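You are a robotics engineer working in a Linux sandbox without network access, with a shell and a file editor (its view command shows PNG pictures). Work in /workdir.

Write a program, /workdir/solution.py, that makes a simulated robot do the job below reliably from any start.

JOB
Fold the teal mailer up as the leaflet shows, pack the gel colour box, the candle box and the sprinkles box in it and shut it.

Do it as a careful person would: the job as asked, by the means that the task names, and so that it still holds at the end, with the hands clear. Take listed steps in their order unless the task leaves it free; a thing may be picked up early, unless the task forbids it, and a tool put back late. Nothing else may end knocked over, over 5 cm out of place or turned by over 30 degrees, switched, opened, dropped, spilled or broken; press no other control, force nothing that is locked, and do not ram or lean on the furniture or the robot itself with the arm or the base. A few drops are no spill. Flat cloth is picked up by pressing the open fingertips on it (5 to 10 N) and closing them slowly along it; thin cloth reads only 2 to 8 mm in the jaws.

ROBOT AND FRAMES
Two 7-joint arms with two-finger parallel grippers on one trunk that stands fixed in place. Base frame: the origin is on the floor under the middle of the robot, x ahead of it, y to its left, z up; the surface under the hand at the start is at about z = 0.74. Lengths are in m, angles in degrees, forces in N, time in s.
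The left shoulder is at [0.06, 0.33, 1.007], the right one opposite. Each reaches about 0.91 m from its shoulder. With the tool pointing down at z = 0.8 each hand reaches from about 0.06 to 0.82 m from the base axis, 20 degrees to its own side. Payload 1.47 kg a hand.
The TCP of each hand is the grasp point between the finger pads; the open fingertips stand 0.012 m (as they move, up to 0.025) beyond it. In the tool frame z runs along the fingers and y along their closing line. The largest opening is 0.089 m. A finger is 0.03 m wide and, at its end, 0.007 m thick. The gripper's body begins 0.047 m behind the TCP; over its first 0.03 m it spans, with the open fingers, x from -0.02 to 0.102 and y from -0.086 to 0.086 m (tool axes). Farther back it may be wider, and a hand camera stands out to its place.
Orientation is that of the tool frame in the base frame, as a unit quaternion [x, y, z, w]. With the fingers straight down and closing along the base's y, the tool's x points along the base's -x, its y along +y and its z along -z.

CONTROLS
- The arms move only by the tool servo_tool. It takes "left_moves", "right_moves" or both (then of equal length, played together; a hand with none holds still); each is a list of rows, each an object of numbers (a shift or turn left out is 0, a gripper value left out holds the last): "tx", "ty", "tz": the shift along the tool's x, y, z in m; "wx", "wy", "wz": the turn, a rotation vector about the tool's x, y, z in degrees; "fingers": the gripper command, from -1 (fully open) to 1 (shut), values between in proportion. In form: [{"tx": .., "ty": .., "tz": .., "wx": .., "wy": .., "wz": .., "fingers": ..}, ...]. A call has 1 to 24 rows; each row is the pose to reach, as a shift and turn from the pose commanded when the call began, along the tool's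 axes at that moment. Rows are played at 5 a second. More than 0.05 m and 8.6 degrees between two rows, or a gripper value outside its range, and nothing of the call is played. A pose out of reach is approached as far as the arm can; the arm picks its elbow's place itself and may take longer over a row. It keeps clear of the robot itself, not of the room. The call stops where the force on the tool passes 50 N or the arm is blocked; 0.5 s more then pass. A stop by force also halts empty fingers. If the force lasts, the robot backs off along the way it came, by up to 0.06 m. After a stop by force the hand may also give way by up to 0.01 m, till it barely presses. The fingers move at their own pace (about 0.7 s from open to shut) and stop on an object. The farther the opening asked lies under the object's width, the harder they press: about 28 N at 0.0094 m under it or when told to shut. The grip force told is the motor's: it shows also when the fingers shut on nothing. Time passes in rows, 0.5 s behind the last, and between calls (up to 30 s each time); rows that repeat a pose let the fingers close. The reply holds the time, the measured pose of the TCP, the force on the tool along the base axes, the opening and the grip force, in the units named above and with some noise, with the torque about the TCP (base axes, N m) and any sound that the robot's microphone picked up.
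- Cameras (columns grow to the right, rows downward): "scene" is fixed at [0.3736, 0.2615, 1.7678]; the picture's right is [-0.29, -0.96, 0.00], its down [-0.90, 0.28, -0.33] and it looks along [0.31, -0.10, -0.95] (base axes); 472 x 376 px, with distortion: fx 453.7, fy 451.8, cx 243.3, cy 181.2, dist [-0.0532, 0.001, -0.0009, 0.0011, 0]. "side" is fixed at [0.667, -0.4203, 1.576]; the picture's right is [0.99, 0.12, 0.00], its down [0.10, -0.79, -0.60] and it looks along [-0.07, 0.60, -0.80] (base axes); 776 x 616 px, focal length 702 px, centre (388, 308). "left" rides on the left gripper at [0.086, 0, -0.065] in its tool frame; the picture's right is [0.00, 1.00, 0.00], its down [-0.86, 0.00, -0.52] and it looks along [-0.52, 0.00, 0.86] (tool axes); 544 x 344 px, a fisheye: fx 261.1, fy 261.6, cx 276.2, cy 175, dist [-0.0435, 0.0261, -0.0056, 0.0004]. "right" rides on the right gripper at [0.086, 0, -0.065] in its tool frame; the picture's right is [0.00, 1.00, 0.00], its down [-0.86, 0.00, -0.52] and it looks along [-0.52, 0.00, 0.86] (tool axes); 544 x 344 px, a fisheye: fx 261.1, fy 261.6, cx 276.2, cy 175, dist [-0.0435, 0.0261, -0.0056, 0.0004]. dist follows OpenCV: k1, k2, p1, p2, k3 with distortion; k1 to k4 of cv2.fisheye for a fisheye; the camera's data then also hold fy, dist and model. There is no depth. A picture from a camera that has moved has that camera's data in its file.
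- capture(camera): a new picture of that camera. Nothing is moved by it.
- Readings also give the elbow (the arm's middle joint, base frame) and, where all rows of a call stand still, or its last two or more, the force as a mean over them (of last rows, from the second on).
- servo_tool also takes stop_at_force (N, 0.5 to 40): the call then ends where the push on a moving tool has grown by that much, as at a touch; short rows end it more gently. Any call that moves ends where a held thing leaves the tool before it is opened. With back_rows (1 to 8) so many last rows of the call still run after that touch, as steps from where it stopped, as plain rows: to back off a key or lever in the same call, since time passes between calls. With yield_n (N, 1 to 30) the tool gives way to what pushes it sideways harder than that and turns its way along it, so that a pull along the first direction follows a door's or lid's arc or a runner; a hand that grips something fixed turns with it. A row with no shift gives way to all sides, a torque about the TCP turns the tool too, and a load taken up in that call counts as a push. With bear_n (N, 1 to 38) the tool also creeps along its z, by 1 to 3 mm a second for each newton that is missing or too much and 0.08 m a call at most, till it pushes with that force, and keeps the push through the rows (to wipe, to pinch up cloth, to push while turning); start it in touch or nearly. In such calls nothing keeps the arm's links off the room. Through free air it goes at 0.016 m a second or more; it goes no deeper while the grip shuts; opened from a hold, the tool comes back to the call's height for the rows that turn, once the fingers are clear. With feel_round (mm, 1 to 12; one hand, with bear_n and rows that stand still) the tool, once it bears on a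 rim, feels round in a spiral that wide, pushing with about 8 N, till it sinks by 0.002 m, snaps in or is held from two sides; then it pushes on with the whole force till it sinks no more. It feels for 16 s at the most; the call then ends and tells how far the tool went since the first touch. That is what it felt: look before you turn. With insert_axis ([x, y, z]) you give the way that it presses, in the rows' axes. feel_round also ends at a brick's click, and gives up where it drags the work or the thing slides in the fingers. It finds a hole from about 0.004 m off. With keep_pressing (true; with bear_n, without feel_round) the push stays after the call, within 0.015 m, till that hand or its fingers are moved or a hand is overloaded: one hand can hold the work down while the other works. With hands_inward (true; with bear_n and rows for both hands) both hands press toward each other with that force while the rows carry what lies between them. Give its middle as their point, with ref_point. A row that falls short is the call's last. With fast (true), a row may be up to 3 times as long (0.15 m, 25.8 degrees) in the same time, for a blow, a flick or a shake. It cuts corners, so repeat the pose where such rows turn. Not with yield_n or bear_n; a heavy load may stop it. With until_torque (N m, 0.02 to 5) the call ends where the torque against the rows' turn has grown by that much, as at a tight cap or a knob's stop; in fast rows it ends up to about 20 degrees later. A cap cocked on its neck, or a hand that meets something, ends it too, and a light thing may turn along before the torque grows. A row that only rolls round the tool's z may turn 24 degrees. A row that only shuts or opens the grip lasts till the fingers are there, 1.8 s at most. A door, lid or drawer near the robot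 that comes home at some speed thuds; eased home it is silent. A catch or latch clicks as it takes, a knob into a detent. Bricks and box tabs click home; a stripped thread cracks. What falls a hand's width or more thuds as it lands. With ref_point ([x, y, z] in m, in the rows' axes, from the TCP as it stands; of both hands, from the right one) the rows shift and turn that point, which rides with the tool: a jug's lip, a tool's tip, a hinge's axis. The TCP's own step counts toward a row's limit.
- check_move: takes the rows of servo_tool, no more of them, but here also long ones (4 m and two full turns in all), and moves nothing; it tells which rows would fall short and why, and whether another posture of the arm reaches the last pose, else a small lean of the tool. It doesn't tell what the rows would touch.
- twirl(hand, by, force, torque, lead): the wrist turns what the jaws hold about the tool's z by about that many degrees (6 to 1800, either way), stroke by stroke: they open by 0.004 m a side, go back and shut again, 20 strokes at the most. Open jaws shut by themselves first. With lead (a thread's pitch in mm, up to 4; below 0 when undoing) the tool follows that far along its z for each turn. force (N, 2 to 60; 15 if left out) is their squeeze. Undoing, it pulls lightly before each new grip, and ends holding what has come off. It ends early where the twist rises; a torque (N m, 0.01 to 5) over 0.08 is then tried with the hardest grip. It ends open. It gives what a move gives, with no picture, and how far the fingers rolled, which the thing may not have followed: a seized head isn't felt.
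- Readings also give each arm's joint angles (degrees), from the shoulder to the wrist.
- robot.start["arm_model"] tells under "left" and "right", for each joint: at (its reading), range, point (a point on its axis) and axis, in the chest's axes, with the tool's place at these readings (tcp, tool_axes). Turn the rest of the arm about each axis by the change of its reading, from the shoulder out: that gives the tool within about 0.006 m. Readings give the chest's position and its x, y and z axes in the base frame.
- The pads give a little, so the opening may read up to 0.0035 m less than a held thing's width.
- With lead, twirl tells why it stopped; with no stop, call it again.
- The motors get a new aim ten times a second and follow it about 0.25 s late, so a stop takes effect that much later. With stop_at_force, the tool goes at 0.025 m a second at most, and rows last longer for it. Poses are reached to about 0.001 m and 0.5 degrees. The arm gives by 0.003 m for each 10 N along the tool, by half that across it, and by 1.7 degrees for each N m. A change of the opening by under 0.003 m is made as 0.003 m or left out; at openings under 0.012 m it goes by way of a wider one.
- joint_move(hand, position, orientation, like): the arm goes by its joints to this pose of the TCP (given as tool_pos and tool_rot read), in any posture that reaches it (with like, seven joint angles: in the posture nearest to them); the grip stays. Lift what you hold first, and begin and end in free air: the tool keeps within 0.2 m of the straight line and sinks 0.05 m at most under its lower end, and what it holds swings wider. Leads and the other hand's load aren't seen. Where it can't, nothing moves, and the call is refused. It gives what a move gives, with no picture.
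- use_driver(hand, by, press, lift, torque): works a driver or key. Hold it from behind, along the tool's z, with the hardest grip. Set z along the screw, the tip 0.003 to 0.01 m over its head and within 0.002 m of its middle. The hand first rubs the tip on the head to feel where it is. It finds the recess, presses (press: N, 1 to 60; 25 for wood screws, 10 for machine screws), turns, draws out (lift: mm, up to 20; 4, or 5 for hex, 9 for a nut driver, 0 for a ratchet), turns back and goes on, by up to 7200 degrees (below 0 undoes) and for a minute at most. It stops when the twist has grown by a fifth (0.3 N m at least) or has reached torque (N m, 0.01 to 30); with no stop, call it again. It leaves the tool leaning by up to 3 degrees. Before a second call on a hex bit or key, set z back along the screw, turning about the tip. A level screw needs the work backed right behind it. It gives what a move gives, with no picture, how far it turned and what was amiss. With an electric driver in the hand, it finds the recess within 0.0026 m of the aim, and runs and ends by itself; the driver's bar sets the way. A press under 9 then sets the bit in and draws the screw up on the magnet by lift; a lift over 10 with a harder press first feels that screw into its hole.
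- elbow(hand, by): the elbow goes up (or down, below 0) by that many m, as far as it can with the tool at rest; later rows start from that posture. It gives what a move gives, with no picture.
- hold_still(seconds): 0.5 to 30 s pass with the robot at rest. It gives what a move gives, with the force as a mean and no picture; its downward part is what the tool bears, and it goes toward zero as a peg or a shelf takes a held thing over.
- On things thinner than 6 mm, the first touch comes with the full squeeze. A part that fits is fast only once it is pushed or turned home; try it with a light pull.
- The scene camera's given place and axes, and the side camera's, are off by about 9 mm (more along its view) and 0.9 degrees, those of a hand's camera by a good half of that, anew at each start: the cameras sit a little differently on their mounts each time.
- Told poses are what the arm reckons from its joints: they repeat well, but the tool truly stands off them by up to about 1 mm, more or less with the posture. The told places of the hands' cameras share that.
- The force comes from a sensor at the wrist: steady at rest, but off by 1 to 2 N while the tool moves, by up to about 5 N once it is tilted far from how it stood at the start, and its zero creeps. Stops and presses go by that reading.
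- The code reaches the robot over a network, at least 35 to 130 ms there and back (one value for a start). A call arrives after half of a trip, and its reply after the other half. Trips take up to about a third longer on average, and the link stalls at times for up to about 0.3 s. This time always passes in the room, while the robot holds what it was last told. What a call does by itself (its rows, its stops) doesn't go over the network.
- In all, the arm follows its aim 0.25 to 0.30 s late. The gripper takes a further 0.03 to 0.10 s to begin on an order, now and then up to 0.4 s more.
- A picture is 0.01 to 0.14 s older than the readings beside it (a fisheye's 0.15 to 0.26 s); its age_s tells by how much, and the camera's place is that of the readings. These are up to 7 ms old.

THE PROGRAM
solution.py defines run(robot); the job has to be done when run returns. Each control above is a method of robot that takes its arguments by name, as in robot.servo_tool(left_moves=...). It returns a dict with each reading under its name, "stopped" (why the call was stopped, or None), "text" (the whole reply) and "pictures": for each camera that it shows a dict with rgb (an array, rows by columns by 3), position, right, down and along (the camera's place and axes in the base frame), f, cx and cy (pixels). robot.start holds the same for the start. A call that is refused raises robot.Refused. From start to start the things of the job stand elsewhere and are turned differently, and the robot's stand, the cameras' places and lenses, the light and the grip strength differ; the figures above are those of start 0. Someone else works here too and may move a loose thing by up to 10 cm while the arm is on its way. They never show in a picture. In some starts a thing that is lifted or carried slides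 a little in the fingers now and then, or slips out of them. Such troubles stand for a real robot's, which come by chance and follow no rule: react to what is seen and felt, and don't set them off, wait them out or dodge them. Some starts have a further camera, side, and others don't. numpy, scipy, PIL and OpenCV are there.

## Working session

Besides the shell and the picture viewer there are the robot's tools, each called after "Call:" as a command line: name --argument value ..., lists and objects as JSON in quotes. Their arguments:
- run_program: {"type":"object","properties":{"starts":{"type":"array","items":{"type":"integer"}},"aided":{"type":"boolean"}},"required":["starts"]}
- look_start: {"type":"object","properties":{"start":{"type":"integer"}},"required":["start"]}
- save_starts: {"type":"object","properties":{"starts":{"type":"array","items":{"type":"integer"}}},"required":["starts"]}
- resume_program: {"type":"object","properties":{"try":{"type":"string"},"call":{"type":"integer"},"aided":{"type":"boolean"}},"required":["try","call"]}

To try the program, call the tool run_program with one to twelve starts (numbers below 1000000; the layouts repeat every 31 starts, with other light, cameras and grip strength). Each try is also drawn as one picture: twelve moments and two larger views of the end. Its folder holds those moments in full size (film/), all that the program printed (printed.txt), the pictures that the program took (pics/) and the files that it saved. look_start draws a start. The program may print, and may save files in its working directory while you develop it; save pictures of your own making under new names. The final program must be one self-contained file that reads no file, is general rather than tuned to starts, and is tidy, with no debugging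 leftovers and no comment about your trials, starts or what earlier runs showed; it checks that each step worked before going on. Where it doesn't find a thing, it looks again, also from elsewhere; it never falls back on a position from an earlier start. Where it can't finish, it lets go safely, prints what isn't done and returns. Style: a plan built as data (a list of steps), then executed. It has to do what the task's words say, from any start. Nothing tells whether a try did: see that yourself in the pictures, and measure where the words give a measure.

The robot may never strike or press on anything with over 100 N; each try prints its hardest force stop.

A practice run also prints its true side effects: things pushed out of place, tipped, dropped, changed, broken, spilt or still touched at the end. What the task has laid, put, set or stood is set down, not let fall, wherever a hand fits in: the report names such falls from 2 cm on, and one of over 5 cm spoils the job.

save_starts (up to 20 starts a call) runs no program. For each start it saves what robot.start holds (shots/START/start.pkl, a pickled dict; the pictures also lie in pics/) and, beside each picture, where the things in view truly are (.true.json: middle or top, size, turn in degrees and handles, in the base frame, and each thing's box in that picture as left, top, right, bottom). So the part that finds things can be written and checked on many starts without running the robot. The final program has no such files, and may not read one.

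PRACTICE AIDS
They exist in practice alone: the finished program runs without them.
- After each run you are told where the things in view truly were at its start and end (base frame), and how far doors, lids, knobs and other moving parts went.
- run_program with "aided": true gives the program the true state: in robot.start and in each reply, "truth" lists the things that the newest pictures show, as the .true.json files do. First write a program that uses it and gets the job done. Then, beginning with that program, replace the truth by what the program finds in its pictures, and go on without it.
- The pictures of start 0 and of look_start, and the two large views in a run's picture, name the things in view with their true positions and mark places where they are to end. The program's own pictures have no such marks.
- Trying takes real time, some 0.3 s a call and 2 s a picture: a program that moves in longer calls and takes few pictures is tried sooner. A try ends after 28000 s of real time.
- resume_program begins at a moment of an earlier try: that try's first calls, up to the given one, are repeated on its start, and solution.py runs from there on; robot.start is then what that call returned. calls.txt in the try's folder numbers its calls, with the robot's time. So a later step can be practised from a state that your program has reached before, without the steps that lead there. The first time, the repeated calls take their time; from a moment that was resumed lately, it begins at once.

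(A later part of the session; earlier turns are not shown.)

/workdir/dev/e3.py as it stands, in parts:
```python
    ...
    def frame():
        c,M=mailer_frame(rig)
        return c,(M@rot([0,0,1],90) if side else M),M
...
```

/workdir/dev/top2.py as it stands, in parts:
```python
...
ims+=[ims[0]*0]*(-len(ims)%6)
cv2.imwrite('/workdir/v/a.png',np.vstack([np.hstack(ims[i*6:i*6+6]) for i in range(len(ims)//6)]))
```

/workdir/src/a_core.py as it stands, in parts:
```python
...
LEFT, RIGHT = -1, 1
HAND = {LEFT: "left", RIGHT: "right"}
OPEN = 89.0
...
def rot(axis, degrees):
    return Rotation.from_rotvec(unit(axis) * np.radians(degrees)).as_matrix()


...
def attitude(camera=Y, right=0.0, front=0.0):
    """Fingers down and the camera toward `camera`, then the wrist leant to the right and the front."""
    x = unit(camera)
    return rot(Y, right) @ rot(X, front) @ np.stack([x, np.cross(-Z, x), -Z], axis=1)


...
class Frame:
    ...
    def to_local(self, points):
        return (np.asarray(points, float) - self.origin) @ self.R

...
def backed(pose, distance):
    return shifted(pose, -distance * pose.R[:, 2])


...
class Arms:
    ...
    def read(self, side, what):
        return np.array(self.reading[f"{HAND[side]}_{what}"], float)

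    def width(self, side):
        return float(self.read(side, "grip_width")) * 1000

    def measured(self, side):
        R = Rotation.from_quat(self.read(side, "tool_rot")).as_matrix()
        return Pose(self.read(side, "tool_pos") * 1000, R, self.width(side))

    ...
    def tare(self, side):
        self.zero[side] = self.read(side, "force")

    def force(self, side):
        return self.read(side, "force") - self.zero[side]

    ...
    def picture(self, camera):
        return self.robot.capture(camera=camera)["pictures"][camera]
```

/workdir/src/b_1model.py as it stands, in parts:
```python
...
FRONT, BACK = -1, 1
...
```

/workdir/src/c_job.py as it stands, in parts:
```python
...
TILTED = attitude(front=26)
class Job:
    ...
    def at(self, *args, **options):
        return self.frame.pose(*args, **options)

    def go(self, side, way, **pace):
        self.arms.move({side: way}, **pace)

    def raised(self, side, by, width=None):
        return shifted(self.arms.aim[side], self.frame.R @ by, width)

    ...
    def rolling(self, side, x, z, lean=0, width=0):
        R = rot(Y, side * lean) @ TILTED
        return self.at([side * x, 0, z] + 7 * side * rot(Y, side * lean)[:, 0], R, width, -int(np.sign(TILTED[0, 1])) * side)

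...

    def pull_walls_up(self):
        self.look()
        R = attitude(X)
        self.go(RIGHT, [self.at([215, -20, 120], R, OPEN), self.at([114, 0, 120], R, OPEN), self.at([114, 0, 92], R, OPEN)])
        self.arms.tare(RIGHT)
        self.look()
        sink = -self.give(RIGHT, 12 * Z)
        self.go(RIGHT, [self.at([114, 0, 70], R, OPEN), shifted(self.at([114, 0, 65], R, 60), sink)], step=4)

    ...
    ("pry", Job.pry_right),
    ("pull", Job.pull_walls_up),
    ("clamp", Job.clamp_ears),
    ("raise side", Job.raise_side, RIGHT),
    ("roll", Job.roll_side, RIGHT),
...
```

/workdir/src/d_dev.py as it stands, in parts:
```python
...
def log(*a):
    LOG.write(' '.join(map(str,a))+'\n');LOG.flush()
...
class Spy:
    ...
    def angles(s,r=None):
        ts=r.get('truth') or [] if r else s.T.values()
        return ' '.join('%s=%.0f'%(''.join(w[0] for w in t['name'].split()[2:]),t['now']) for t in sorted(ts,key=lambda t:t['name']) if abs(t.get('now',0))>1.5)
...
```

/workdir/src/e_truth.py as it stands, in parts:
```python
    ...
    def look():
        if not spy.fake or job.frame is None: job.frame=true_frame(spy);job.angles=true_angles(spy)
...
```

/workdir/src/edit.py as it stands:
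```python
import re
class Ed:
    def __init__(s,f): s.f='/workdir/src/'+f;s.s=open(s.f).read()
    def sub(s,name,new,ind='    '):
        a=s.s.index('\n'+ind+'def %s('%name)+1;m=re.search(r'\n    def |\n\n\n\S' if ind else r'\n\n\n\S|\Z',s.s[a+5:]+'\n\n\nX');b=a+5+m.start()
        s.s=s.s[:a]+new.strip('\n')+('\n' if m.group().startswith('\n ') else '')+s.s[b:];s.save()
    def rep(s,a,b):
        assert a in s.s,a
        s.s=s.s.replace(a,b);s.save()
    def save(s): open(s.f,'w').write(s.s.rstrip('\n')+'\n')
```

Call:
resume_program --try "022_start14" --call 94 --aided true

```text
start 14: the program ran to its end; ended at 265 s after 35 calls; force stops 0; side effects: prize box left front ear is still touched; prize box left back ear is still touched; picture: runs/026_start14/film.png
truly, at the start (base frame, m): teal mailer middle [0.506, 0.13, 0.741], turned -87.0 degrees; gel colour box middle [0.45, -0.387, 0.757], turned 148.0 degrees; teal mailer inside top [0.51, 0.13, 0.743], turned -87.0 degrees; candle box middle [0.552, -0.234, 0.757], turned 149.0 degrees; sprinkles box middle [0.501, -0.31, 0.758], turned 142.0 degrees; black slate board middle [0.501, -0.31, 0.744], turned 146.0 degrees; teal mailer front wall middle [0.406, 0.124, 0.741], turned to 0.0 degrees (shut 90.0, open 0.0); teal mailer right front ear middle [0.415, -0.011, 0.741], turned to -0.0 degrees (shut 90.0, open 0.0); teal mailer right outer wall middle [0.515, -0.012, 0.741], turned to 0.0 degrees (shut 90.0, open 0.0); teal mailer back wall middle [0.607, 0.136, 0.741], turned to -0.0 degrees (shut 90.0, open 0.0); teal mailer left front ear middle [0.399, 0.259, 0.741], turned to -0.0 degrees (shut 90.0, open 0.0); teal mailer right wall top middle [0.517,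 -0.05, 0.741], turned to 0.0 degrees (shut 90.0, open 0.0); teal mailer left outer wall middle [0.498, 0.272, 0.741], turned to 0.0 degrees (shut 90.0, open 0.0); teal mailer right back ear middle [0.613, 0.001, 0.741], turned to 0.0 degrees (shut 90.0, open 0.0); teal mailer right inner wall middle [0.519, -0.086, 0.741], turned to 0.0 degrees (shut 90.0, open 0.0); teal mailer left wall top middle [0.495, 0.309, 0.741], turned to 0.0 degrees (shut 90.0, open 0.0)
truly, at the end (base frame, m): teal mailer middle [0.484, 0.17, 0.742], turned -84.0 degrees; gel colour box middle [0.45, -0.387, 0.757], turned 148.0 degrees; teal mailer inside top [0.488, 0.17, 0.743], turned -84.0 degrees; candle box middle [0.552, -0.234, 0.757], turned 149.0 degrees; sprinkles box middle [0.501, -0.31, 0.758], turned 142.0 degrees; teal mailer left front ear middle [0.438, 0.269, 0.774], turned to 93.8 degrees (shut 90.0, open 0.0); teal mailer right front ear middle [0.458, 0.056, 0.774], turned to 78.0 degrees (shut 90.0, open 0.0); teal mailer left back ear middle [0.513, 0.276, 0.777], turned to 94.4 degrees (shut 90.0, open 0.0); teal mailer right back ear middle [0.535, 0.063, 0.777], turned to 77.6 degrees (shut 90.0, open 0.0); teal mailer left outer wall middle [0.47, 0.312, 0.742], turned to 0.6 degrees (shut 90.0, open 0.0); teal mailer right outer wall middle [0.498, 0.028, 0.742], turned to 0.0 degrees (shut 90.0, open 0.0); teal mailer right wall top middle [0.502, -0.009, 0.743], turned to 13.6 degrees (shut 90.0, open 0.0); teal mailer left wall top middle [0.466, 0.349, 0.742], turned to 3.5 degrees (shut 90.0, open 0.0); teal mailer right inner wall middle [0.504, -0.034, 0.769], turned to 35.7 degrees (shut 90.0, open 0.0); teal mailer front wall middle [0.418, 0.163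, 0.775], turned to 90.7 degrees (shut 90.0, open 0.0); teal mailer left inner wall middle [0.462, 0.383, 0.756], turned to 18.9 degrees (shut 90.0, open 0.0)
truly, parts that move: teal mailer front wall turns from 90 (shut) to 0 (open) degrees: 0 at the start, 0 to 90.7 on the way, 90.7 at the end; teal mailer right front ear turns from 90 (shut) to 0 (open) degrees: -0 at the start, -0 to 88.9 on the way, 78 at the end; teal mailer right outer wall turns from 90 (shut) to 0 (open) degrees: 0 at the start, 0 to 7.6 on the way, 0 at the end; teal mailer back wall turns from 90 (shut) to 0 (open) degrees: -0 at the start, -0 to 84.1 on the way, 84.1 at the end; teal mailer left front ear turns from 90 (shut) to 0 (open) degrees: -0 at the start, -0 to 93.9 on the way, 93.8 at the end; teal mailer right wall top turns from 90 (shut) to 0 (open) degrees: 0 at the start, 0 to 35.1 on the way, 13.6 at the end; teal mailer left outer wall turns from 90 (shut) to 0 (open) degrees: 0 at the start, 0 to 0.8 on the way, 0.6 at the end; teal mailer right back ear turns from 90 (shut) to 0 (open) degrees: 0 at the start, 0 to 87.4 on the way, 77.6 at the end
```

```bash
cd /workdir/src; ./lg 026_start14 90 150
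```

```text
#95 t230 pull_walls_up:3 m476,163,741/-88/0 bw=66 fw=74 lbe=76 lfe=77 lwt=4 rbe=78 rfe=78 rwt=3 L -1,-3,21 R -1,0,0
#96 t233 pull_walls_up:7 bw=84 fw=89 rbe=77 rfe=77 riw=30 L -1,-3,22 R -1,0,5
#98 t237 clamp_ears:2 rfe=76 L 0,0,0 R 0,0,5
#99 t238 clamp_ears:5 liw=19 L 0,0,0 R 0,0,5
#100 t239 clamp_ears:6 m476,164,742/-88/0 lbe=89 lfe=90 rbe=76 rfe=75 L 0,0,0 R 0,0,4
width 3.0 25.1
#101 t242 clamp_ears:8 m478,165,742/-87/0 fw=90 lbe=91 lfe=91 rfe=73 L 0,0,0 R 0,-1,0
#102 t243 bear_down:3 lbe=90 lfe=90 L 1,-2,14 R 0,-1,0
#104 t246 raise_side:7 m478,165,742/-88/0 L 1,-1,12 R 0,-1,0
#105 t248 raise_side:7 riw=36 row=2 rwt=6 L 0,-3,12 R 1,-1,-1
#106 t249 raise_side:7 m478,167,741/-88/0 rbe=72 riw=62 row=5 rwt=14 L -1,-2,11 R 6,-1,0
#107 t251 raise_side:7 m479,168,742/-87/0 lbe=91 lfe=91 riw=70 row=8 rwt=35 L -3,-1,9 R 3,0,0
#108 t252 raise_side:7 m481,168,741/-86/0 lbe=92 lfe=92 riw=36 row=0 L -1,0,10 R 0,-1,0
#110 t254 roll_side:3 m481,168,742/-86/0 L -1,1,7 R 0,-1,0
#112 t255 roll_side:3 m481,168,741/-86/0 L -1,0,7 R 0,-1,0
#114 t257 roll_side:3 m481,168,742/-86/0 rwt=14 L 0,2,7 R 0,-1,0
#116 t258 roll_side:3 L -1,0,7 R 0,-1,0
#118 t259 roll_side:3 L 0,2,7 R 0,-1,0
#120 t260 roll_side:3 m482,168,742/-86/0 lbe=93 rbe=73 rfe=74 L 0,2,6 R 0,-1,0
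#122 t261 roll_side:3 m483,169,742/-85/0 lfe=93 rbe=78 rfe=78 L 0,1,7 R 0,-1,0
#124 t262 roll_side:5 m484,170,741/-84/0 fw=91 lbe=94 lfe=94 rbe=87 rfe=88 L 1,2,6 R 2,-3,5
width 3.0 24.6
#125 t263 roll_side:7 rfe=89 L 1,2,5 R 4,-4,14
#127 t265 roll_side:9 m484,170,742/-84/0 rbe=78 rfe=78 L 0,0,5 R 0,-1,0
```

```bash
cd /workdir/src; cat > /tmp/p.py <<'EOF'
from edit import Ed
e=Ed('c_job.py')
e.rep('''    ("pull", Job.pull_walls_up),
    ("clamp", Job.clamp_ears),
    ("raise side", Job.raise_side, RIGHT),''','''    ("raise side", Job.raise_side, RIGHT),''')
EOF
PYTHONPATH=. python3 /tmp/p.py; ./mk "14,16,offset=94"
cat > /workdir/src/mos <<'EOF'
#!/usr/bin/env python3
# usage: mos rundir cols scale [glob...]
import sys,glob,cv2,numpy as np,os
d='/workdir/runs/'+sys.argv[1];cols=int(sys.argv[2]);w=int(sys.argv[3]);fs=[f for g in sys.argv[4:] or ['*'] for f in sorted(glob.glob(d+'/pics/'+g+'.png'))]
h=int(w*0.66);ims=[]
for f in fs:
    im=cv2.imread(f);s=min(w/im.shape[1],h/im.shape[0]);im=cv2.resize(im,None,fx=s,fy=s,interpolation=cv2.INTER_AREA);o=np.zeros((h,w,3),np.uint8);im=im[:h,:w];o[:im.shape[0],:im.shape[1]]=im
    cv2.putText(o,os.path.basename(f)[:-4],(3,12),0,.4,(0,255,255));ims.append(o)
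while len(ims)%cols: ims.append(ims[0]*0)
cv2.imwrite('/workdir/v/a.png',np.vstack([np.hstack(ims[i:i+cols]) for i in range(0,len(ims),cols)]))
EOF
chmod +x mos
```

```text
(no output)
```

Call:
resume_program --try "022_start14" --call 94 --aided true

```text
start 14: the program ran to its end; ended at 249 s after 26 calls; force stops 0; side effects: prize box is still touched; prize box right inner is still touched; picture: runs/027_start14/film.png
truly, at the start (base frame, m): teal mailer middle [0.506, 0.13, 0.741], turned -87.0 degrees; gel colour box middle [0.45, -0.387, 0.757], turned 148.0 degrees; teal mailer inside top [0.51, 0.13, 0.743], turned -87.0 degrees; candle box middle [0.552, -0.234, 0.757], turned 149.0 degrees; sprinkles box middle [0.501, -0.31, 0.758], turned 142.0 degrees; black slate board middle [0.501, -0.31, 0.744], turned 146.0 degrees; teal mailer front wall middle [0.406, 0.124, 0.741], turned to 0.0 degrees (shut 90.0, open 0.0); teal mailer right front ear middle [0.415, -0.011, 0.741], turned to -0.0 degrees (shut 90.0, open 0.0); teal mailer right outer wall middle [0.515, -0.012, 0.741], turned to 0.0 degrees (shut 90.0, open 0.0); teal mailer back wall middle [0.607, 0.136, 0.741], turned to -0.0 degrees (shut 90.0, open 0.0); teal mailer left front ear middle [0.399, 0.259, 0.741], turned to -0.0 degrees (shut 90.0, open 0.0); teal mailer right wall top middle [0.517, -0.05, 0.741], turned to 0.0 degrees (shut 90.0, open 0.0); teal mailer left outer wall middle [0.498, 0.272, 0.741], turned to 0.0 degrees (shut 90.0, open 0.0); teal mailer right back ear middle [0.613, 0.001, 0.741], turned to 0.0 degrees (shut 90.0, open 0.0); teal mailer right inner wall middle [0.519, -0.086, 0.741], turned to 0.0 degrees (shut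 90.0, open 0.0); teal mailer left wall top middle [0.495, 0.309, 0.741], turned to 0.0 degrees (shut 90.0, open 0.0)
truly, at the end (base frame, m): teal mailer middle [0.476, 0.164, 0.741], turned -88.0 degrees; gel colour box middle [0.45, -0.387, 0.757], turned 148.0 degrees; teal mailer inside top [0.48, 0.164, 0.743], turned -88.0 degrees; candle box middle [0.552, -0.234, 0.757], turned 149.0 degrees; sprinkles box middle [0.501, -0.31, 0.758], turned 142.0 degrees; teal mailer right wall top middle [0.48, 0.055, 0.813], turned to 6.2 degrees (shut 90.0, open 0.0); teal mailer right outer wall middle [0.48, 0.055, 0.776], turned to 89.7 degrees (shut 90.0, open 0.0); teal mailer right inner wall middle [0.479, 0.089, 0.811], turned to 92.8 degrees (shut 90.0, open 0.0); teal mailer right front ear middle [0.433, 0.057, 0.781], turned to 89.5 degrees (shut 90.0, open 0.0); teal mailer right back ear middle [0.531, 0.061, 0.783], turned to 89.7 degrees (shut 90.0, open 0.0); teal mailer left front ear middle [0.424, 0.274, 0.781], turned to 76.8 degrees (shut 90.0, open 0.0); teal mailer left back ear middle [0.523, 0.278, 0.783], turned to 76.4 degrees (shut 90.0, open 0.0); teal mailer left outer wall middle [0.47, 0.306, 0.741], turned to 0.0 degrees (shut 90.0, open 0.0); teal mailer front wall middle [0.4, 0.161, 0.774], turned to 73.4 degrees (shut 90.0, open 0.0); teal mailer back wall middle [0.555, 0.167, 0.773], turned to 67.7 degrees (shut 90.0, open 0.0); teal mailer left wall top middle [0.469, 0.343, 0.742], turned to 3.5 degrees (shut 90.0, open 0.0)
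truly, parts that move: teal mailer front wall turns from 90 (shut) to 0 (open) degrees: 0 at the start, 0 to 73.9 on the way, 73.4 at the end; teal mailer right front ear turns from 90 (shut) to 0 (open) degrees: -0 at the start, -0 to 96.3 on the way, 89.5 at the end; teal mailer right outer wall turns from 90 (shut) to 0 (open) degrees: 0 at the start, 0 to 92 on the way, 89.7 at the end; teal mailer back wall turns from 90 (shut) to 0 (open) degrees: -0 at the start, -0 to 67.7 on the way, 67.7 at the end; teal mailer left front ear turns from 90 (shut) to 0 (open) degrees: -0 at the start, -0 to 76.8 on the way, 76.8 at the end; teal mailer right wall top turns from 90 (shut) to 0 (open) degrees: 0 at the start, 0 to 16 on the way, 6.2 at the end; teal mailer left outer wall turns from 90 (shut) to 0 (open) degrees: 0 at the start, 0 to 0 on the way, 0 at the end; teal mailer right back ear turns from 90 (shut) to 0 (open) degrees: 0 at the start, 0 to 95.6 on the way, 89.7 at the end
```

```bash
cd /workdir/src; ./lg 027_start14 90 150; ./mos 027_start14 3 430 '*right'
```

```text
#95 t228 raise_side:7 m476,163,741/-88/0 bw=66 fw=74 lbe=76 lfe=77 liw=19 lwt=4 rfe=78 riw=30 rwt=3 L -1,-3,22 R 0,-1,0
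#96 t230 raise_side:7 rbe=78 riw=38 row=2 rwt=6 L 1,-1,19 R 1,-1,0
#97 t231 raise_side:7 riw=62 row=5 rwt=15 L 1,-1,18 R 7,-1,1
#98 t233 raise_side:7 m476,164,741/-88/0 rbe=77 riw=65 row=36 rwt=16 L 0,-1,18 R 6,-1,3
#99 t234 raise_side:7 rbe=80 rfe=82 riw=50 row=70 rwt=11 L 0,-1,18 R 1,-1,1
#101 t236 roll_side:3 fw=73 rbe=87 rfe=87 row=84 L -1,-1,19 R 0,-2,1
#103 t237 roll_side:3 rbe=94 rfe=94 riw=61 row=91 rwt=13 L -1,-1,19 R 1,-1,2
#105 t239 roll_side:3 rbe=96 rfe=96 riw=75 row=92 rwt=14 L -1,-1,19 R 0,2,5
#107 t241 roll_side:3 rbe=89 rfe=89 riw=80 row=89 rwt=13 L -1,-1,19 R -2,2,6
#109 t242 roll_side:3 riw=79 row=88 rwt=14 L 0,-1,18 R -2,2,6
#111 t243 roll_side:3 riw=83 rwt=12 L 0,-1,18 R -7,2,10
#113 t244 roll_side:3 bw=67 riw=91 row=89 rwt=6 L 0,-1,19 R -7,1,14
#115 t246 roll_side:5 riw=92 rwt=5 L 0,-1,18 R -4,-1,18
width 44.8 15.4
#116 t247 roll_side:7 riw=94 rwt=4 L 0,-1,18 R -1,-4,27
#118 t249 roll_side:9 bw=68 rbe=90 rfe=90 riw=93 row=90 rwt=6 L 0,-1,19 R -2,1,13
```

View /workdir/v/a.png

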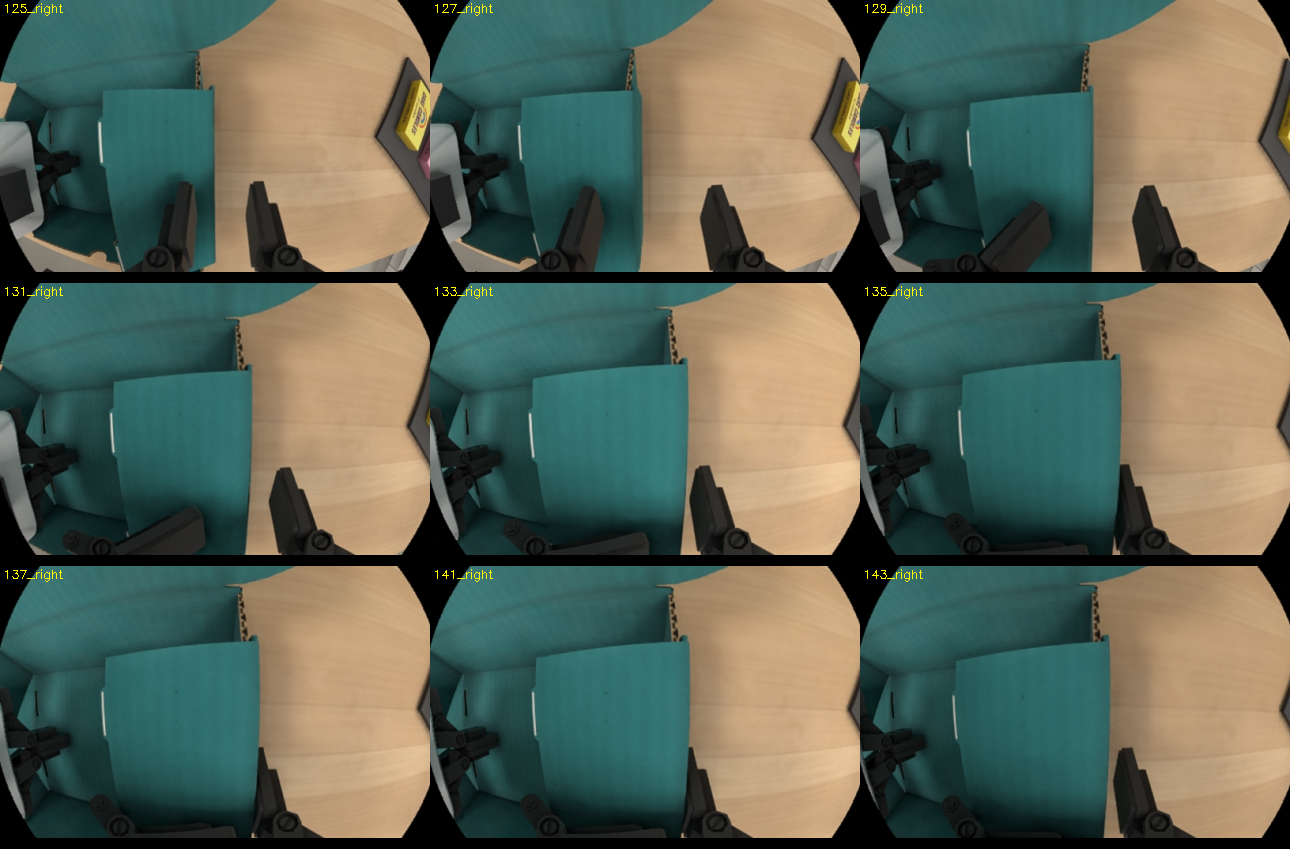

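```bash
cd /workdir/src; cat > /tmp/p.py <<'EOF'
from edit import Ed
e=Ed('c_job.py')
e.sub('roll_side','''
    def astride(self, side, inner, outer):
        """The pose with the tips of the two pads at these (distance from the middle, height)."""
        (dx, dz), (x, z) = np.subtract(outer, inner), np.add(outer, inner) / 2
        return self.at([side * x, 0, z], rot(Y, -side * np.degrees(np.arctan2(dz, dx))) @ TILTED, np.hypot(dx, dz))

    def roll_side(self, side):
        self.look()
        self.go(side, [self.rolling(side, 96, 98)], step=15)
        self.go(side, [self.rolling(side, 96, 98, 0, 72)], step=7)
        self.go(side, [self.rolling(side, 90, 99, 25, 72), self.rolling(side, 80, 101, 49, 72), self.astride(side, (66, 95), (113, 40))], step=10)
        self.arms.picture(HAND[side])
        for tips in (((66, 80), (111, 38)), ((68, 58), (110, 36)), ((80, 40), (110, 32)), ((95, 31), (110, 30))):
            self.go(side, self.astride(side, *tips), step=5, turn=4)
            self.arms.picture(HAND[side])
        self.go(side, [self.at([side * 104.8, 0, 29], TILTED)] * 3)
        log('width',self.arms.width(side),self.arms.read(side,'grasp_force'))
        self.arms.picture(HAND[side])
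        self.go(side, [self.at([side * 104.8, 0, 22], TILTED)], step=2)
        self.arms.picture(HAND[side])
        self.go(side, [self.at([side * 104.8, 0, 28], TILTED, 50)] * 3)
        self.arms.picture(HAND[side])
        self.angles.update({(name, side): 90 for name in ("outer", "top", "inner")})
        self.angles.update({("ear", side, end): 90 for end in (FRONT, BACK)})
''')
EOF
PYTHONPATH=. python3 /tmp/p.py; ./mk "14,16,offset=94"
```

```text
(no output)
```

Call:
resume_program --try "022_start14" --call 94 --aided true

```text
start 14: the program ran to its end; ended at 245 s after 18 calls; force stops 1, the hardest at 54 N; side effects: prize box is still touched; prize box right side is still touched; prize box right inner is still touched; picture: runs/028_start14/film.png
truly, at the start (base frame, m): teal mailer middle [0.506, 0.13, 0.741], turned -87.0 degrees; gel colour box middle [0.45, -0.387, 0.757], turned 148.0 degrees; teal mailer inside top [0.51, 0.13, 0.743], turned -87.0 degrees; candle box middle [0.552, -0.234, 0.757], turned 149.0 degrees; sprinkles box middle [0.501, -0.31, 0.758], turned 142.0 degrees; black slate board middle [0.501, -0.31, 0.744], turned 146.0 degrees; teal mailer front wall middle [0.406, 0.124, 0.741], turned to 0.0 degrees (shut 90.0, open 0.0); teal mailer right front ear middle [0.415, -0.011, 0.741], turned to -0.0 degrees (shut 90.0, open 0.0); teal mailer right outer wall middle [0.515, -0.012, 0.741], turned to 0.0 degrees (shut 90.0, open 0.0); teal mailer back wall middle [0.607, 0.136, 0.741], turned to -0.0 degrees (shut 90.0, open 0.0); teal mailer left front ear middle [0.399, 0.259, 0.741], turned to -0.0 degrees (shut 90.0, open 0.0); teal mailer right wall top middle [0.517, -0.05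, 0.741], turned to 0.0 degrees (shut 90.0, open 0.0); teal mailer left outer wall middle [0.498, 0.272, 0.741], turned to 0.0 degrees (shut 90.0, open 0.0); teal mailer right back ear middle [0.613, 0.001, 0.741], turned to 0.0 degrees (shut 90.0, open 0.0); teal mailer right inner wall middle [0.519, -0.086, 0.741], turned to 0.0 degrees (shut 90.0, open 0.0); teal mailer left wall top middle [0.495, 0.309, 0.741], turned to 0.0 degrees (shut 90.0, open 0.0)
truly, at the end (base frame, m): teal mailer middle [0.477, 0.169, 0.741], turned -88.0 degrees; gel colour box middle [0.45, -0.387, 0.757], turned 148.0 degrees; teal mailer inside top [0.481, 0.17, 0.743], turned -88.0 degrees; candle box middle [0.552, -0.234, 0.757], turned 149.0 degrees; sprinkles box middle [0.501, -0.31, 0.758], turned 142.0 degrees; teal mailer right wall top middle [0.481, 0.067, 0.813], turned to 6.5 degrees (shut 90.0, open 0.0); teal mailer right inner wall middle [0.48, 0.101, 0.812], turned to 85.5 degrees (shut 90.0, open 0.0); teal mailer right outer wall middle [0.481, 0.064, 0.776], turned to 94.6 degrees (shut 90.0, open 0.0); teal mailer right front ear middle [0.433, 0.071, 0.781], turned to 105.8 degrees (shut 90.0, open 0.0); teal mailer left front ear middle [0.424, 0.279, 0.781], turned to 76.6 degrees (shut 90.0, open 0.0); teal mailer left back ear middle [0.525, 0.284, 0.783], turned to 76.3 degrees (shut 90.0, open 0.0); teal mailer right back ear middle [0.533, 0.073, 0.783], turned to 101.3 degrees (shut 90.0, open 0.0); teal mailer left outer wall middle [0.471, 0.312, 0.742], turned to 0.1 degrees (shut 90.0, open 0.0); teal mailer front wall middle [0.401, 0.166, 0.774], turned to 73.0 degrees (shut 90.0, open 0.0); teal mailer back wall middle [0.557, 0.173, 0.773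], turned to 67.1 degrees (shut 90.0, open 0.0); teal mailer left wall top middle [0.47, 0.349, 0.742], turned to 3.6 degrees (shut 90.0, open 0.0)
truly, parts that move: teal mailer front wall turns from 90 (shut) to 0 (open) degrees: 0 at the start, 0 to 73.9 on the way, 73 at the end; teal mailer right front ear turns from 90 (shut) to 0 (open) degrees: -0 at the start, -0 to 109.7 on the way, 105.8 at the end; teal mailer right outer wall turns from 90 (shut) to 0 (open) degrees: 0 at the start, 0 to 95.2 on the way, 94.6 at the end; teal mailer back wall turns from 90 (shut) to 0 (open) degrees: -0 at the start, -0 to 67.1 on the way, 67.1 at the end; teal mailer left front ear turns from 90 (shut) to 0 (open) degrees: -0 at the start, -0 to 76.8 on the way, 76.6 at the end; teal mailer right wall top turns from 90 (shut) to 0 (open) degrees: 0 at the start, 0 to 16.3 on the way, 6.5 at the end; teal mailer left outer wall turns from 90 (shut) to 0 (open) degrees: 0 at the start, 0 to 0.1 on the way, 0.1 at the end; teal mailer right back ear turns from 90 (shut) to 0 (open) degrees: 0 at the start, 0 to 102.6 on the way, 101.3 at the end
```

```bash
cd /workdir/src; ./lg 028_start14 99 150; ./mos 028_start14 4 330 '*right'
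```

```text
#99 t234 raise_side:7 rbe=80 rfe=82 riw=53 row=69 rwt=10 L 0,-1,19 R 1,0,1
#101 t236 roll_side:2 rbe=85 rfe=86 riw=54 row=80 L -1,-2,19 R 1,-1,1
#102 t237 roll_side:3 rbe=84 rfe=85 riw=61 row=77 rwt=11 L -1,-2,19 R 0,-2,2
#103 t240 roll_side:4 rbe=92 rfe=92 row=91 L -1,-1,19 R 4,-1,0
#105 t241 roll_side:7 fw=73 rbe=100 rfe=104 riw=72 row=94 rwt=13 L -1,-2,19 R 4,-2,3
#107 t242 roll_side:7 bw=67 rbe=101 rfe=106 riw=80 row=95 rwt=11 L -1,-1,19 R 9,-7,24
#109 t244 roll_side:7 rbe=102 rfe=110 riw=83 rwt=10 L -1,0,17 R 9,-13,44
#111 t245 roll_side:7 m477,169,741/-88/0 rfe=106 riw=85 rwt=7 L -2,0,2 R 2,0,6 stopped in row 3 (right hand): the force on the tool passed its limit at 54 N (the readings
```

View /workdir/v/a.png

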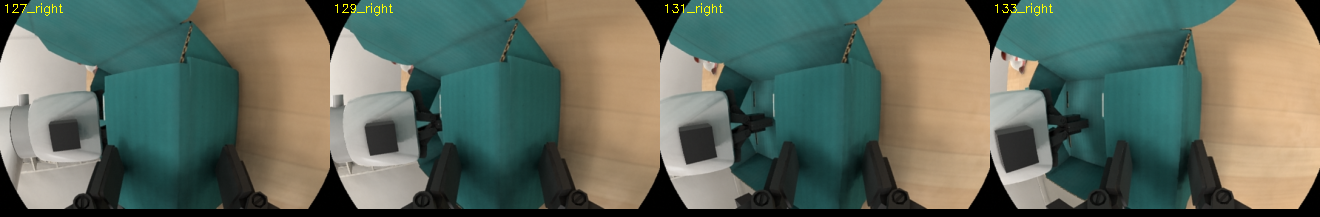

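```bash
cd /workdir/src; cat > /tmp/p.py <<'EOF'
from edit import Ed
e=Ed('c_job.py')
e.sub('clamp_ears','')
e.sub('pull_walls_up','''
    def pull_walls_up(self):
        R = attitude(-X)
        self.go(LEFT, [self.raised(LEFT, [0, 0, 100]), self.at([-114, 0, 115], R, OPEN), self.at([-114, 0, 92], R, OPEN)])
        self.arms.tare(LEFT)
        self.go(LEFT, [self.at([-114, 0, 70], R, OPEN), self.at([-114, 0, 58], R, 50)], step=4)
''')
e.rep('''        self.arms.picture(HAND[side])
        for tips in''','''        self.arms.picture(HAND[side])
        if side == RIGHT:
            self.pull_walls_up()
            self.arms.picture(HAND[side])
        for tips in''')
e.rep("(((66, 80), (111, 38)), ((68, 58), (110, 36)), ((80, 40), (110, 32)), ((95, 31), (110, 30)))","(((66, 80), (114, 38)), ((68, 58), (113, 36)), ((80, 40), (112, 32)), ((95, 31), (110, 30)))")
e.rep("(113, 40))], step=10)","(115, 40))], step=10)")
EOF
PYTHONPATH=. python3 /tmp/p.py; ./mk "14,16,offset=94"
```

```text
(no output)
```

Call:
resume_program --try "022_start14" --call 94 --aided true

```text
start 14: the program ran to its end; ended at 256 s after 28 calls; force stops 0; side effects: prize box left back ear is still touched; prize box right inner is still touched; prize box left front ear is still touched; picture: runs/029_start14/film.png
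truly, at the start (base frame, m): teal mailer middle [0.506, 0.13, 0.741], turned -87.0 degrees; gel colour box middle [0.45, -0.387, 0.757], turned 148.0 degrees; teal mailer inside top [0.51, 0.13, 0.743], turned -87.0 degrees; candle box middle [0.552, -0.234, 0.757], turned 149.0 degrees; sprinkles box middle [0.501, -0.31, 0.758], turned 142.0 degrees; black slate board middle [0.501, -0.31, 0.744], turned 146.0 degrees; teal mailer front wall middle [0.406, 0.124, 0.741], turned to 0.0 degrees (shut 90.0, open 0.0); teal mailer right front ear middle [0.415, -0.011, 0.741], turned to -0.0 degrees (shut 90.0, open 0.0); teal mailer right outer wall middle [0.515, -0.012, 0.741], turned to 0.0 degrees (shut 90.0, open 0.0); teal mailer back wall middle [0.607, 0.136, 0.741], turned to -0.0 degrees (shut 90.0, open 0.0); teal mailer left front ear middle [0.399, 0.259, 0.741], turned to -0.0 degrees (shut 90.0, open 0.0); teal mailer right wall top middle [0.517, -0.05, 0.741], turned to 0.0 degrees (shut 90.0, open 0.0); teal mailer left outer wall middle [0.498, 0.272, 0.741], turned to 0.0 degrees (shut 90.0, open 0.0); teal mailer right back ear middle [0.613, 0.001, 0.741], turned to 0.0 degrees (shut 90.0, open 0.0); teal mailer right inner wall middle [0.519, -0.086, 0.741], turned to 0.0 degrees (shut 90.0, open 0.0); teal mailer left wall top middle [0.495, 0.309, 0.741], turned to 0.0 degrees (shut 90.0, open 0.0)
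truly, at the end (base frame, m): teal mailer middle [0.479, 0.164, 0.742], turned -89.0 degrees; gel colour box middle [0.45, -0.387, 0.757], turned 148.0 degrees; teal mailer inside top [0.483, 0.164, 0.743], turned -89.0 degrees; candle box middle [0.552, -0.234, 0.757], turned 149.0 degrees; sprinkles box middle [0.501, -0.31, 0.758], turned 142.0 degrees; teal mailer right outer wall middle [0.481, 0.055, 0.776], turned to 89.0 degrees (shut 90.0, open 0.0); teal mailer right inner wall middle [0.481, 0.073, 0.784], turned to 114.1 degrees (shut 90.0, open 0.0); teal mailer right wall top middle [0.481, 0.057, 0.812], turned to 42.8 degrees (shut 90.0, open 0.0); teal mailer right front ear middle [0.445, 0.058, 0.774], turned to 89.6 degrees (shut 90.0, open 0.0); teal mailer left front ear middle [0.441, 0.275, 0.774], turned to 77.0 degrees (shut 90.0, open 0.0); teal mailer right back ear middle [0.52, 0.06, 0.776], turned to 89.5 degrees (shut 90.0, open 0.0); teal mailer left back ear middle [0.516, 0.277, 0.776], turned to 76.2 degrees (shut 90.0, open 0.0); teal mailer left outer wall middle [0.476, 0.307, 0.742], turned to 0.2 degrees (shut 90.0, open 0.0); teal mailer left wall top middle [0.476, 0.344, 0.742], turned to 3.6 degrees (shut 90.0, open 0.0); teal mailer left lid wing middle [0.553, 0.288, 0.875], turned to -1.4 degrees (shut 90.0, open 0.0); teal mailer left inner wall middle [0.475, 0.378, 0.755], turned to 19.1 degrees (shut 90.0, open 0.0)
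truly, parts that move: teal mailer front wall turns from 90 (shut) to 0 (open) degrees: 0 at the start, 0 to 73.9 on the way, 73.4 at the end; teal mailer right front ear turns from 90 (shut) to 0 (open) degrees: -0 at the start, -0 to 90.1 on the way, 89.6 at the end; teal mailer right outer wall turns from 90 (shut) to 0 (open) degrees: 0 at the start, 0 to 90.5 on the way, 89 at the end; teal mailer back wall turns from 90 (shut) to 0 (open) degrees: -0 at the start, -0 to 66.4 on the way, 66.4 at the end; teal mailer left front ear turns from 90 (shut) to 0 (open) degrees: -0 at the start, -0 to 78.3 on the way, 77 at the end; teal mailer right wall top turns from 90 (shut) to 0 (open) degrees: 0 at the start, 0 to 57.9 on the way, 42.8 at the end; teal mailer left outer wall turns from 90 (shut) to 0 (open) degrees: 0 at the start, 0 to 0.2 on the way, 0.2 at the end; teal mailer right back ear turns from 90 (shut) to 0 (open) degrees: 0 at the start, 0 to 90 on the way, 89.5 at the end
```

```bash
cd /workdir/src; ./lg 029_start14 103 150; ./mos 029_start14 4 330 '*right'
```

```text
#103 t241 roll_side:4 rbe=88 rfe=88 riw=63 row=87 L 0,-1,18 R 1,-1,1
#105 t243 pull_walls_up:2 m476,165,741/-88/0 riw=67 row=86 rwt=11 L 0,0,0 R 2,0,0
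#106 t245 pull_walls_up:4 m476,166,741/-88/0 lbe=77 lfe=78 rbe=89 rfe=90 L -1,-2,10 R 1,0,0
#108 t246 roll_side:10 m478,165,741/-89/0 riw=80 row=89 rwt=13 L -1,-4,12 R 1,0,1
#110 t248 roll_side:10 rbe=90 riw=105 row=90 rwt=15 L -1,-5,12 R 0,0,2
#112 t250 roll_side:10 riw=132 rwt=16 L 0,-5,12 R -1,0,2
#114 t252 roll_side:10 m479,164,741/-89/0 riw=131 rwt=34 L 1,-3,11 R -5,0,3
#116 t253 roll_side:12 lfe=77 riw=126 rwt=51 L 1,-3,11 R -2,-3,4
width 10.6 20.8
#118 t255 roll_side:15 lbe=76 riw=122 rwt=58 L 1,-2,10 R 3,-6,16
#120 t256 roll_side:17 m479,164,742/-89/0 riw=114 row=89 rwt=43 L 0,-4,10 R -1,-1,0
```

View /workdir/v/a.png

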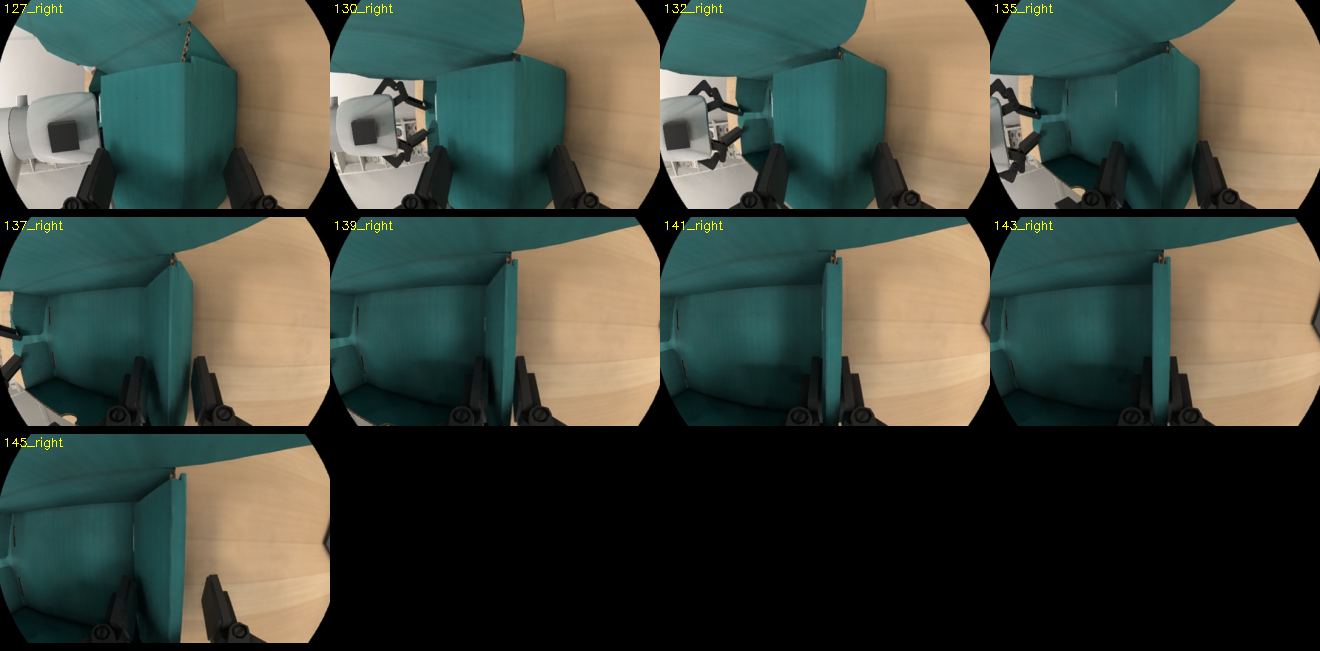

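```bash
cd /workdir/src; cat > /tmp/p.py <<'EOF'
from edit import Ed
e=Ed('c_job.py')
a=e.s.index("        self.go(side, [self.at([side * 104.8, 0, 29], TILTED)] * 3)");b=e.s.index('        self.angles.update({(name, side): 90')
e.rep(e.s[a:b],'''        R = attitude(front=35)
        self.go(side, self.at([side * 104.8, 10, 28], R, 13), step=4, turn=4)
        for z in (24,20,16,12,9):
            self.go(side, self.at([side * 104.8, 10, z], R, 13), step=2)
            log('note',self.frame.to_local(backed(self.arms.measured(side),-25).p))
            if self.arms.force(side)[2]>22: break
        self.arms.picture(HAND[side])
        self.go(side, [self.at([side * 104.8, 10, z], R)] * 3)
        log('width',self.arms.width(side),self.arms.read(side,'grasp_force'))
        self.arms.picture(HAND[side])
        self.go(side, [self.at([side * 104.8, 10, z], R, 40)] * 2)
        self.go(side, [self.at([side * 104.8, 0, 35], TILTED, 50)] * 3)
        self.arms.picture(HAND[side])
''')
e.rep('''step=5, turn=4)
            self.arms.picture(HAND[side])''','''step=5, turn=4)''')
e.rep('''        self.arms.picture(HAND[side])
        if side == RIGHT:
            self.pull_walls_up()
            self.arms.picture(HAND[side])''','''        if side == RIGHT:
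            self.pull_walls_up()''')
EOF
PYTHONPATH=. python3 /tmp/p.py; ./mk "14,16,offset=94"
```

```text
(no output)
```

Call:
resume_program --try "022_start14" --call 94 --aided true

```text
start 14: the program ran to its end; ended at 245 s after 12 calls; force stops 0; side effects: prize box left front ear is still touched; prize box left back ear is still touched; prize box right inner is still touched; picture: runs/030_start14/film.png
truly, at the start (base frame, m): teal mailer middle [0.506, 0.13, 0.741], turned -87.0 degrees; gel colour box middle [0.45, -0.387, 0.757], turned 148.0 degrees; teal mailer inside top [0.51, 0.13, 0.743], turned -87.0 degrees; candle box middle [0.552, -0.234, 0.757], turned 149.0 degrees; sprinkles box middle [0.501, -0.31, 0.758], turned 142.0 degrees; black slate board middle [0.501, -0.31, 0.744], turned 146.0 degrees; teal mailer front wall middle [0.406, 0.124, 0.741], turned to 0.0 degrees (shut 90.0, open 0.0); teal mailer right front ear middle [0.415, -0.011, 0.741], turned to -0.0 degrees (shut 90.0, open 0.0); teal mailer right outer wall middle [0.515, -0.012, 0.741], turned to 0.0 degrees (shut 90.0, open 0.0); teal mailer back wall middle [0.607, 0.136, 0.741], turned to -0.0 degrees (shut 90.0, open 0.0); teal mailer left front ear middle [0.399, 0.259, 0.741], turned to -0.0 degrees (shut 90.0, open 0.0); teal mailer right wall top middle [0.517, -0.05, 0.741], turned to 0.0 degrees (shut 90.0, open 0.0); teal mailer left outer wall middle [0.498, 0.272, 0.741], turned to 0.0 degrees (shut 90.0, open 0.0); teal mailer right back ear middle [0.613, 0.001, 0.741], turned to 0.0 degrees (shut 90.0, open 0.0); teal mailer right inner wall middle [0.519, -0.086, 0.741], turned to 0.0 degrees (shut 90.0, open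 0.0); teal mailer left wall top middle [0.495, 0.309, 0.741], turned to 0.0 degrees (shut 90.0, open 0.0)
truly, at the end (base frame, m): teal mailer middle [0.478, 0.164, 0.741], turned -89.0 degrees; gel colour box middle [0.45, -0.387, 0.757], turned 148.0 degrees; teal mailer inside top [0.482, 0.164, 0.743], turned -89.0 degrees; candle box middle [0.552, -0.234, 0.757], turned 149.0 degrees; sprinkles box middle [0.501, -0.31, 0.758], turned 142.0 degrees; teal mailer right wall top middle [0.48, 0.054, 0.813], turned to 12.3 degrees (shut 90.0, open 0.0); teal mailer right inner wall middle [0.48, 0.087, 0.826], turned to 63.1 degrees (shut 90.0, open 0.0); teal mailer right outer wall middle [0.48, 0.055, 0.776], turned to 87.6 degrees (shut 90.0, open 0.0); teal mailer left front ear middle [0.439, 0.275, 0.774], turned to 77.3 degrees (shut 90.0, open 0.0); teal mailer right front ear middle [0.444, 0.058, 0.774], turned to 89.5 degrees (shut 90.0, open 0.0); teal mailer left back ear middle [0.516, 0.277, 0.777], turned to 76.8 degrees (shut 90.0, open 0.0); teal mailer right back ear middle [0.521, 0.06, 0.777], turned to 89.2 degrees (shut 90.0, open 0.0); teal mailer left outer wall middle [0.475, 0.307, 0.742], turned to 0.0 degrees (shut 90.0, open 0.0); teal mailer left wall top middle [0.474, 0.344, 0.742], turned to 3.5 degrees (shut 90.0, open 0.0); teal mailer left lid wing middle [0.558, 0.289, 0.875], turned to -1.5 degrees (shut 90.0, open 0.0); teal mailer right lid wing middle [0.563, 0.044, 0.875], turned to 1.3 degrees (shut 90.0, open 0.0)
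truly, parts that move: teal mailer front wall turns from 90 (shut) to 0 (open) degrees: 0 at the start, 0 to 73.9 on the way, 73.4 at the end; teal mailer right front ear turns from 90 (shut) to 0 (open) degrees: -0 at the start, -0 to 89.5 on the way, 89.5 at the end; teal mailer right outer wall turns from 90 (shut) to 0 (open) degrees: 0 at the start, 0 to 89.3 on the way, 87.6 at the end; teal mailer back wall turns from 90 (shut) to 0 (open) degrees: -0 at the start, -0 to 66.4 on the way, 66.3 at the end; teal mailer left front ear turns from 90 (shut) to 0 (open) degrees: -0 at the start, -0 to 77.4 on the way, 77.3 at the end; teal mailer right wall top turns from 90 (shut) to 0 (open) degrees: 0 at the start, 0 to 16 on the way, 12.3 at the end; teal mailer left outer wall turns from 90 (shut) to 0 (open) degrees: 0 at the start, 0 to 0 on the way, 0 at the end; teal mailer right back ear turns from 90 (shut) to 0 (open) degrees: 0 at the start, 0 to 89.7 on the way, 89.2 at the end
```

```bash
cd /workdir/src; ./lg 030_start14 105 150; ./mos 030_start14 3 400 '*right'
```

```text
#105 t244 pull_walls_up:4 m478,164,741/-89/0 lbe=77 rfe=90 L -1,0,4 R 1,0,1 stopped in row 7 (left hand): the held thing left the tool; the commanded pose is now the meas
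Traceback (most recent call last):
  File "/workdir/src/./mos", line 10, in <module>
    cv2.imwrite('/workdir/v/a.png',np.vstack([np.hstack(ims[i:i+cols]) for i in range(0,len(ims),cols)]))
                                   ~~~~~~~~~^^^^^^^^^^^^^^^^^^^^^^^^^^^^^^^^^^^^^^^^^^^^^^^^^^^^^^^^^^^^
    return _nx.concatenate(arrs, 0, dtype=dtype, casting=casting)
           ~~~~~~~~~~~~~~~^^^^^^^^^^^^^^^^^^^^^^^^^^^^^^^^^^^^^^^
ValueError: need at least one array to concatenate
```

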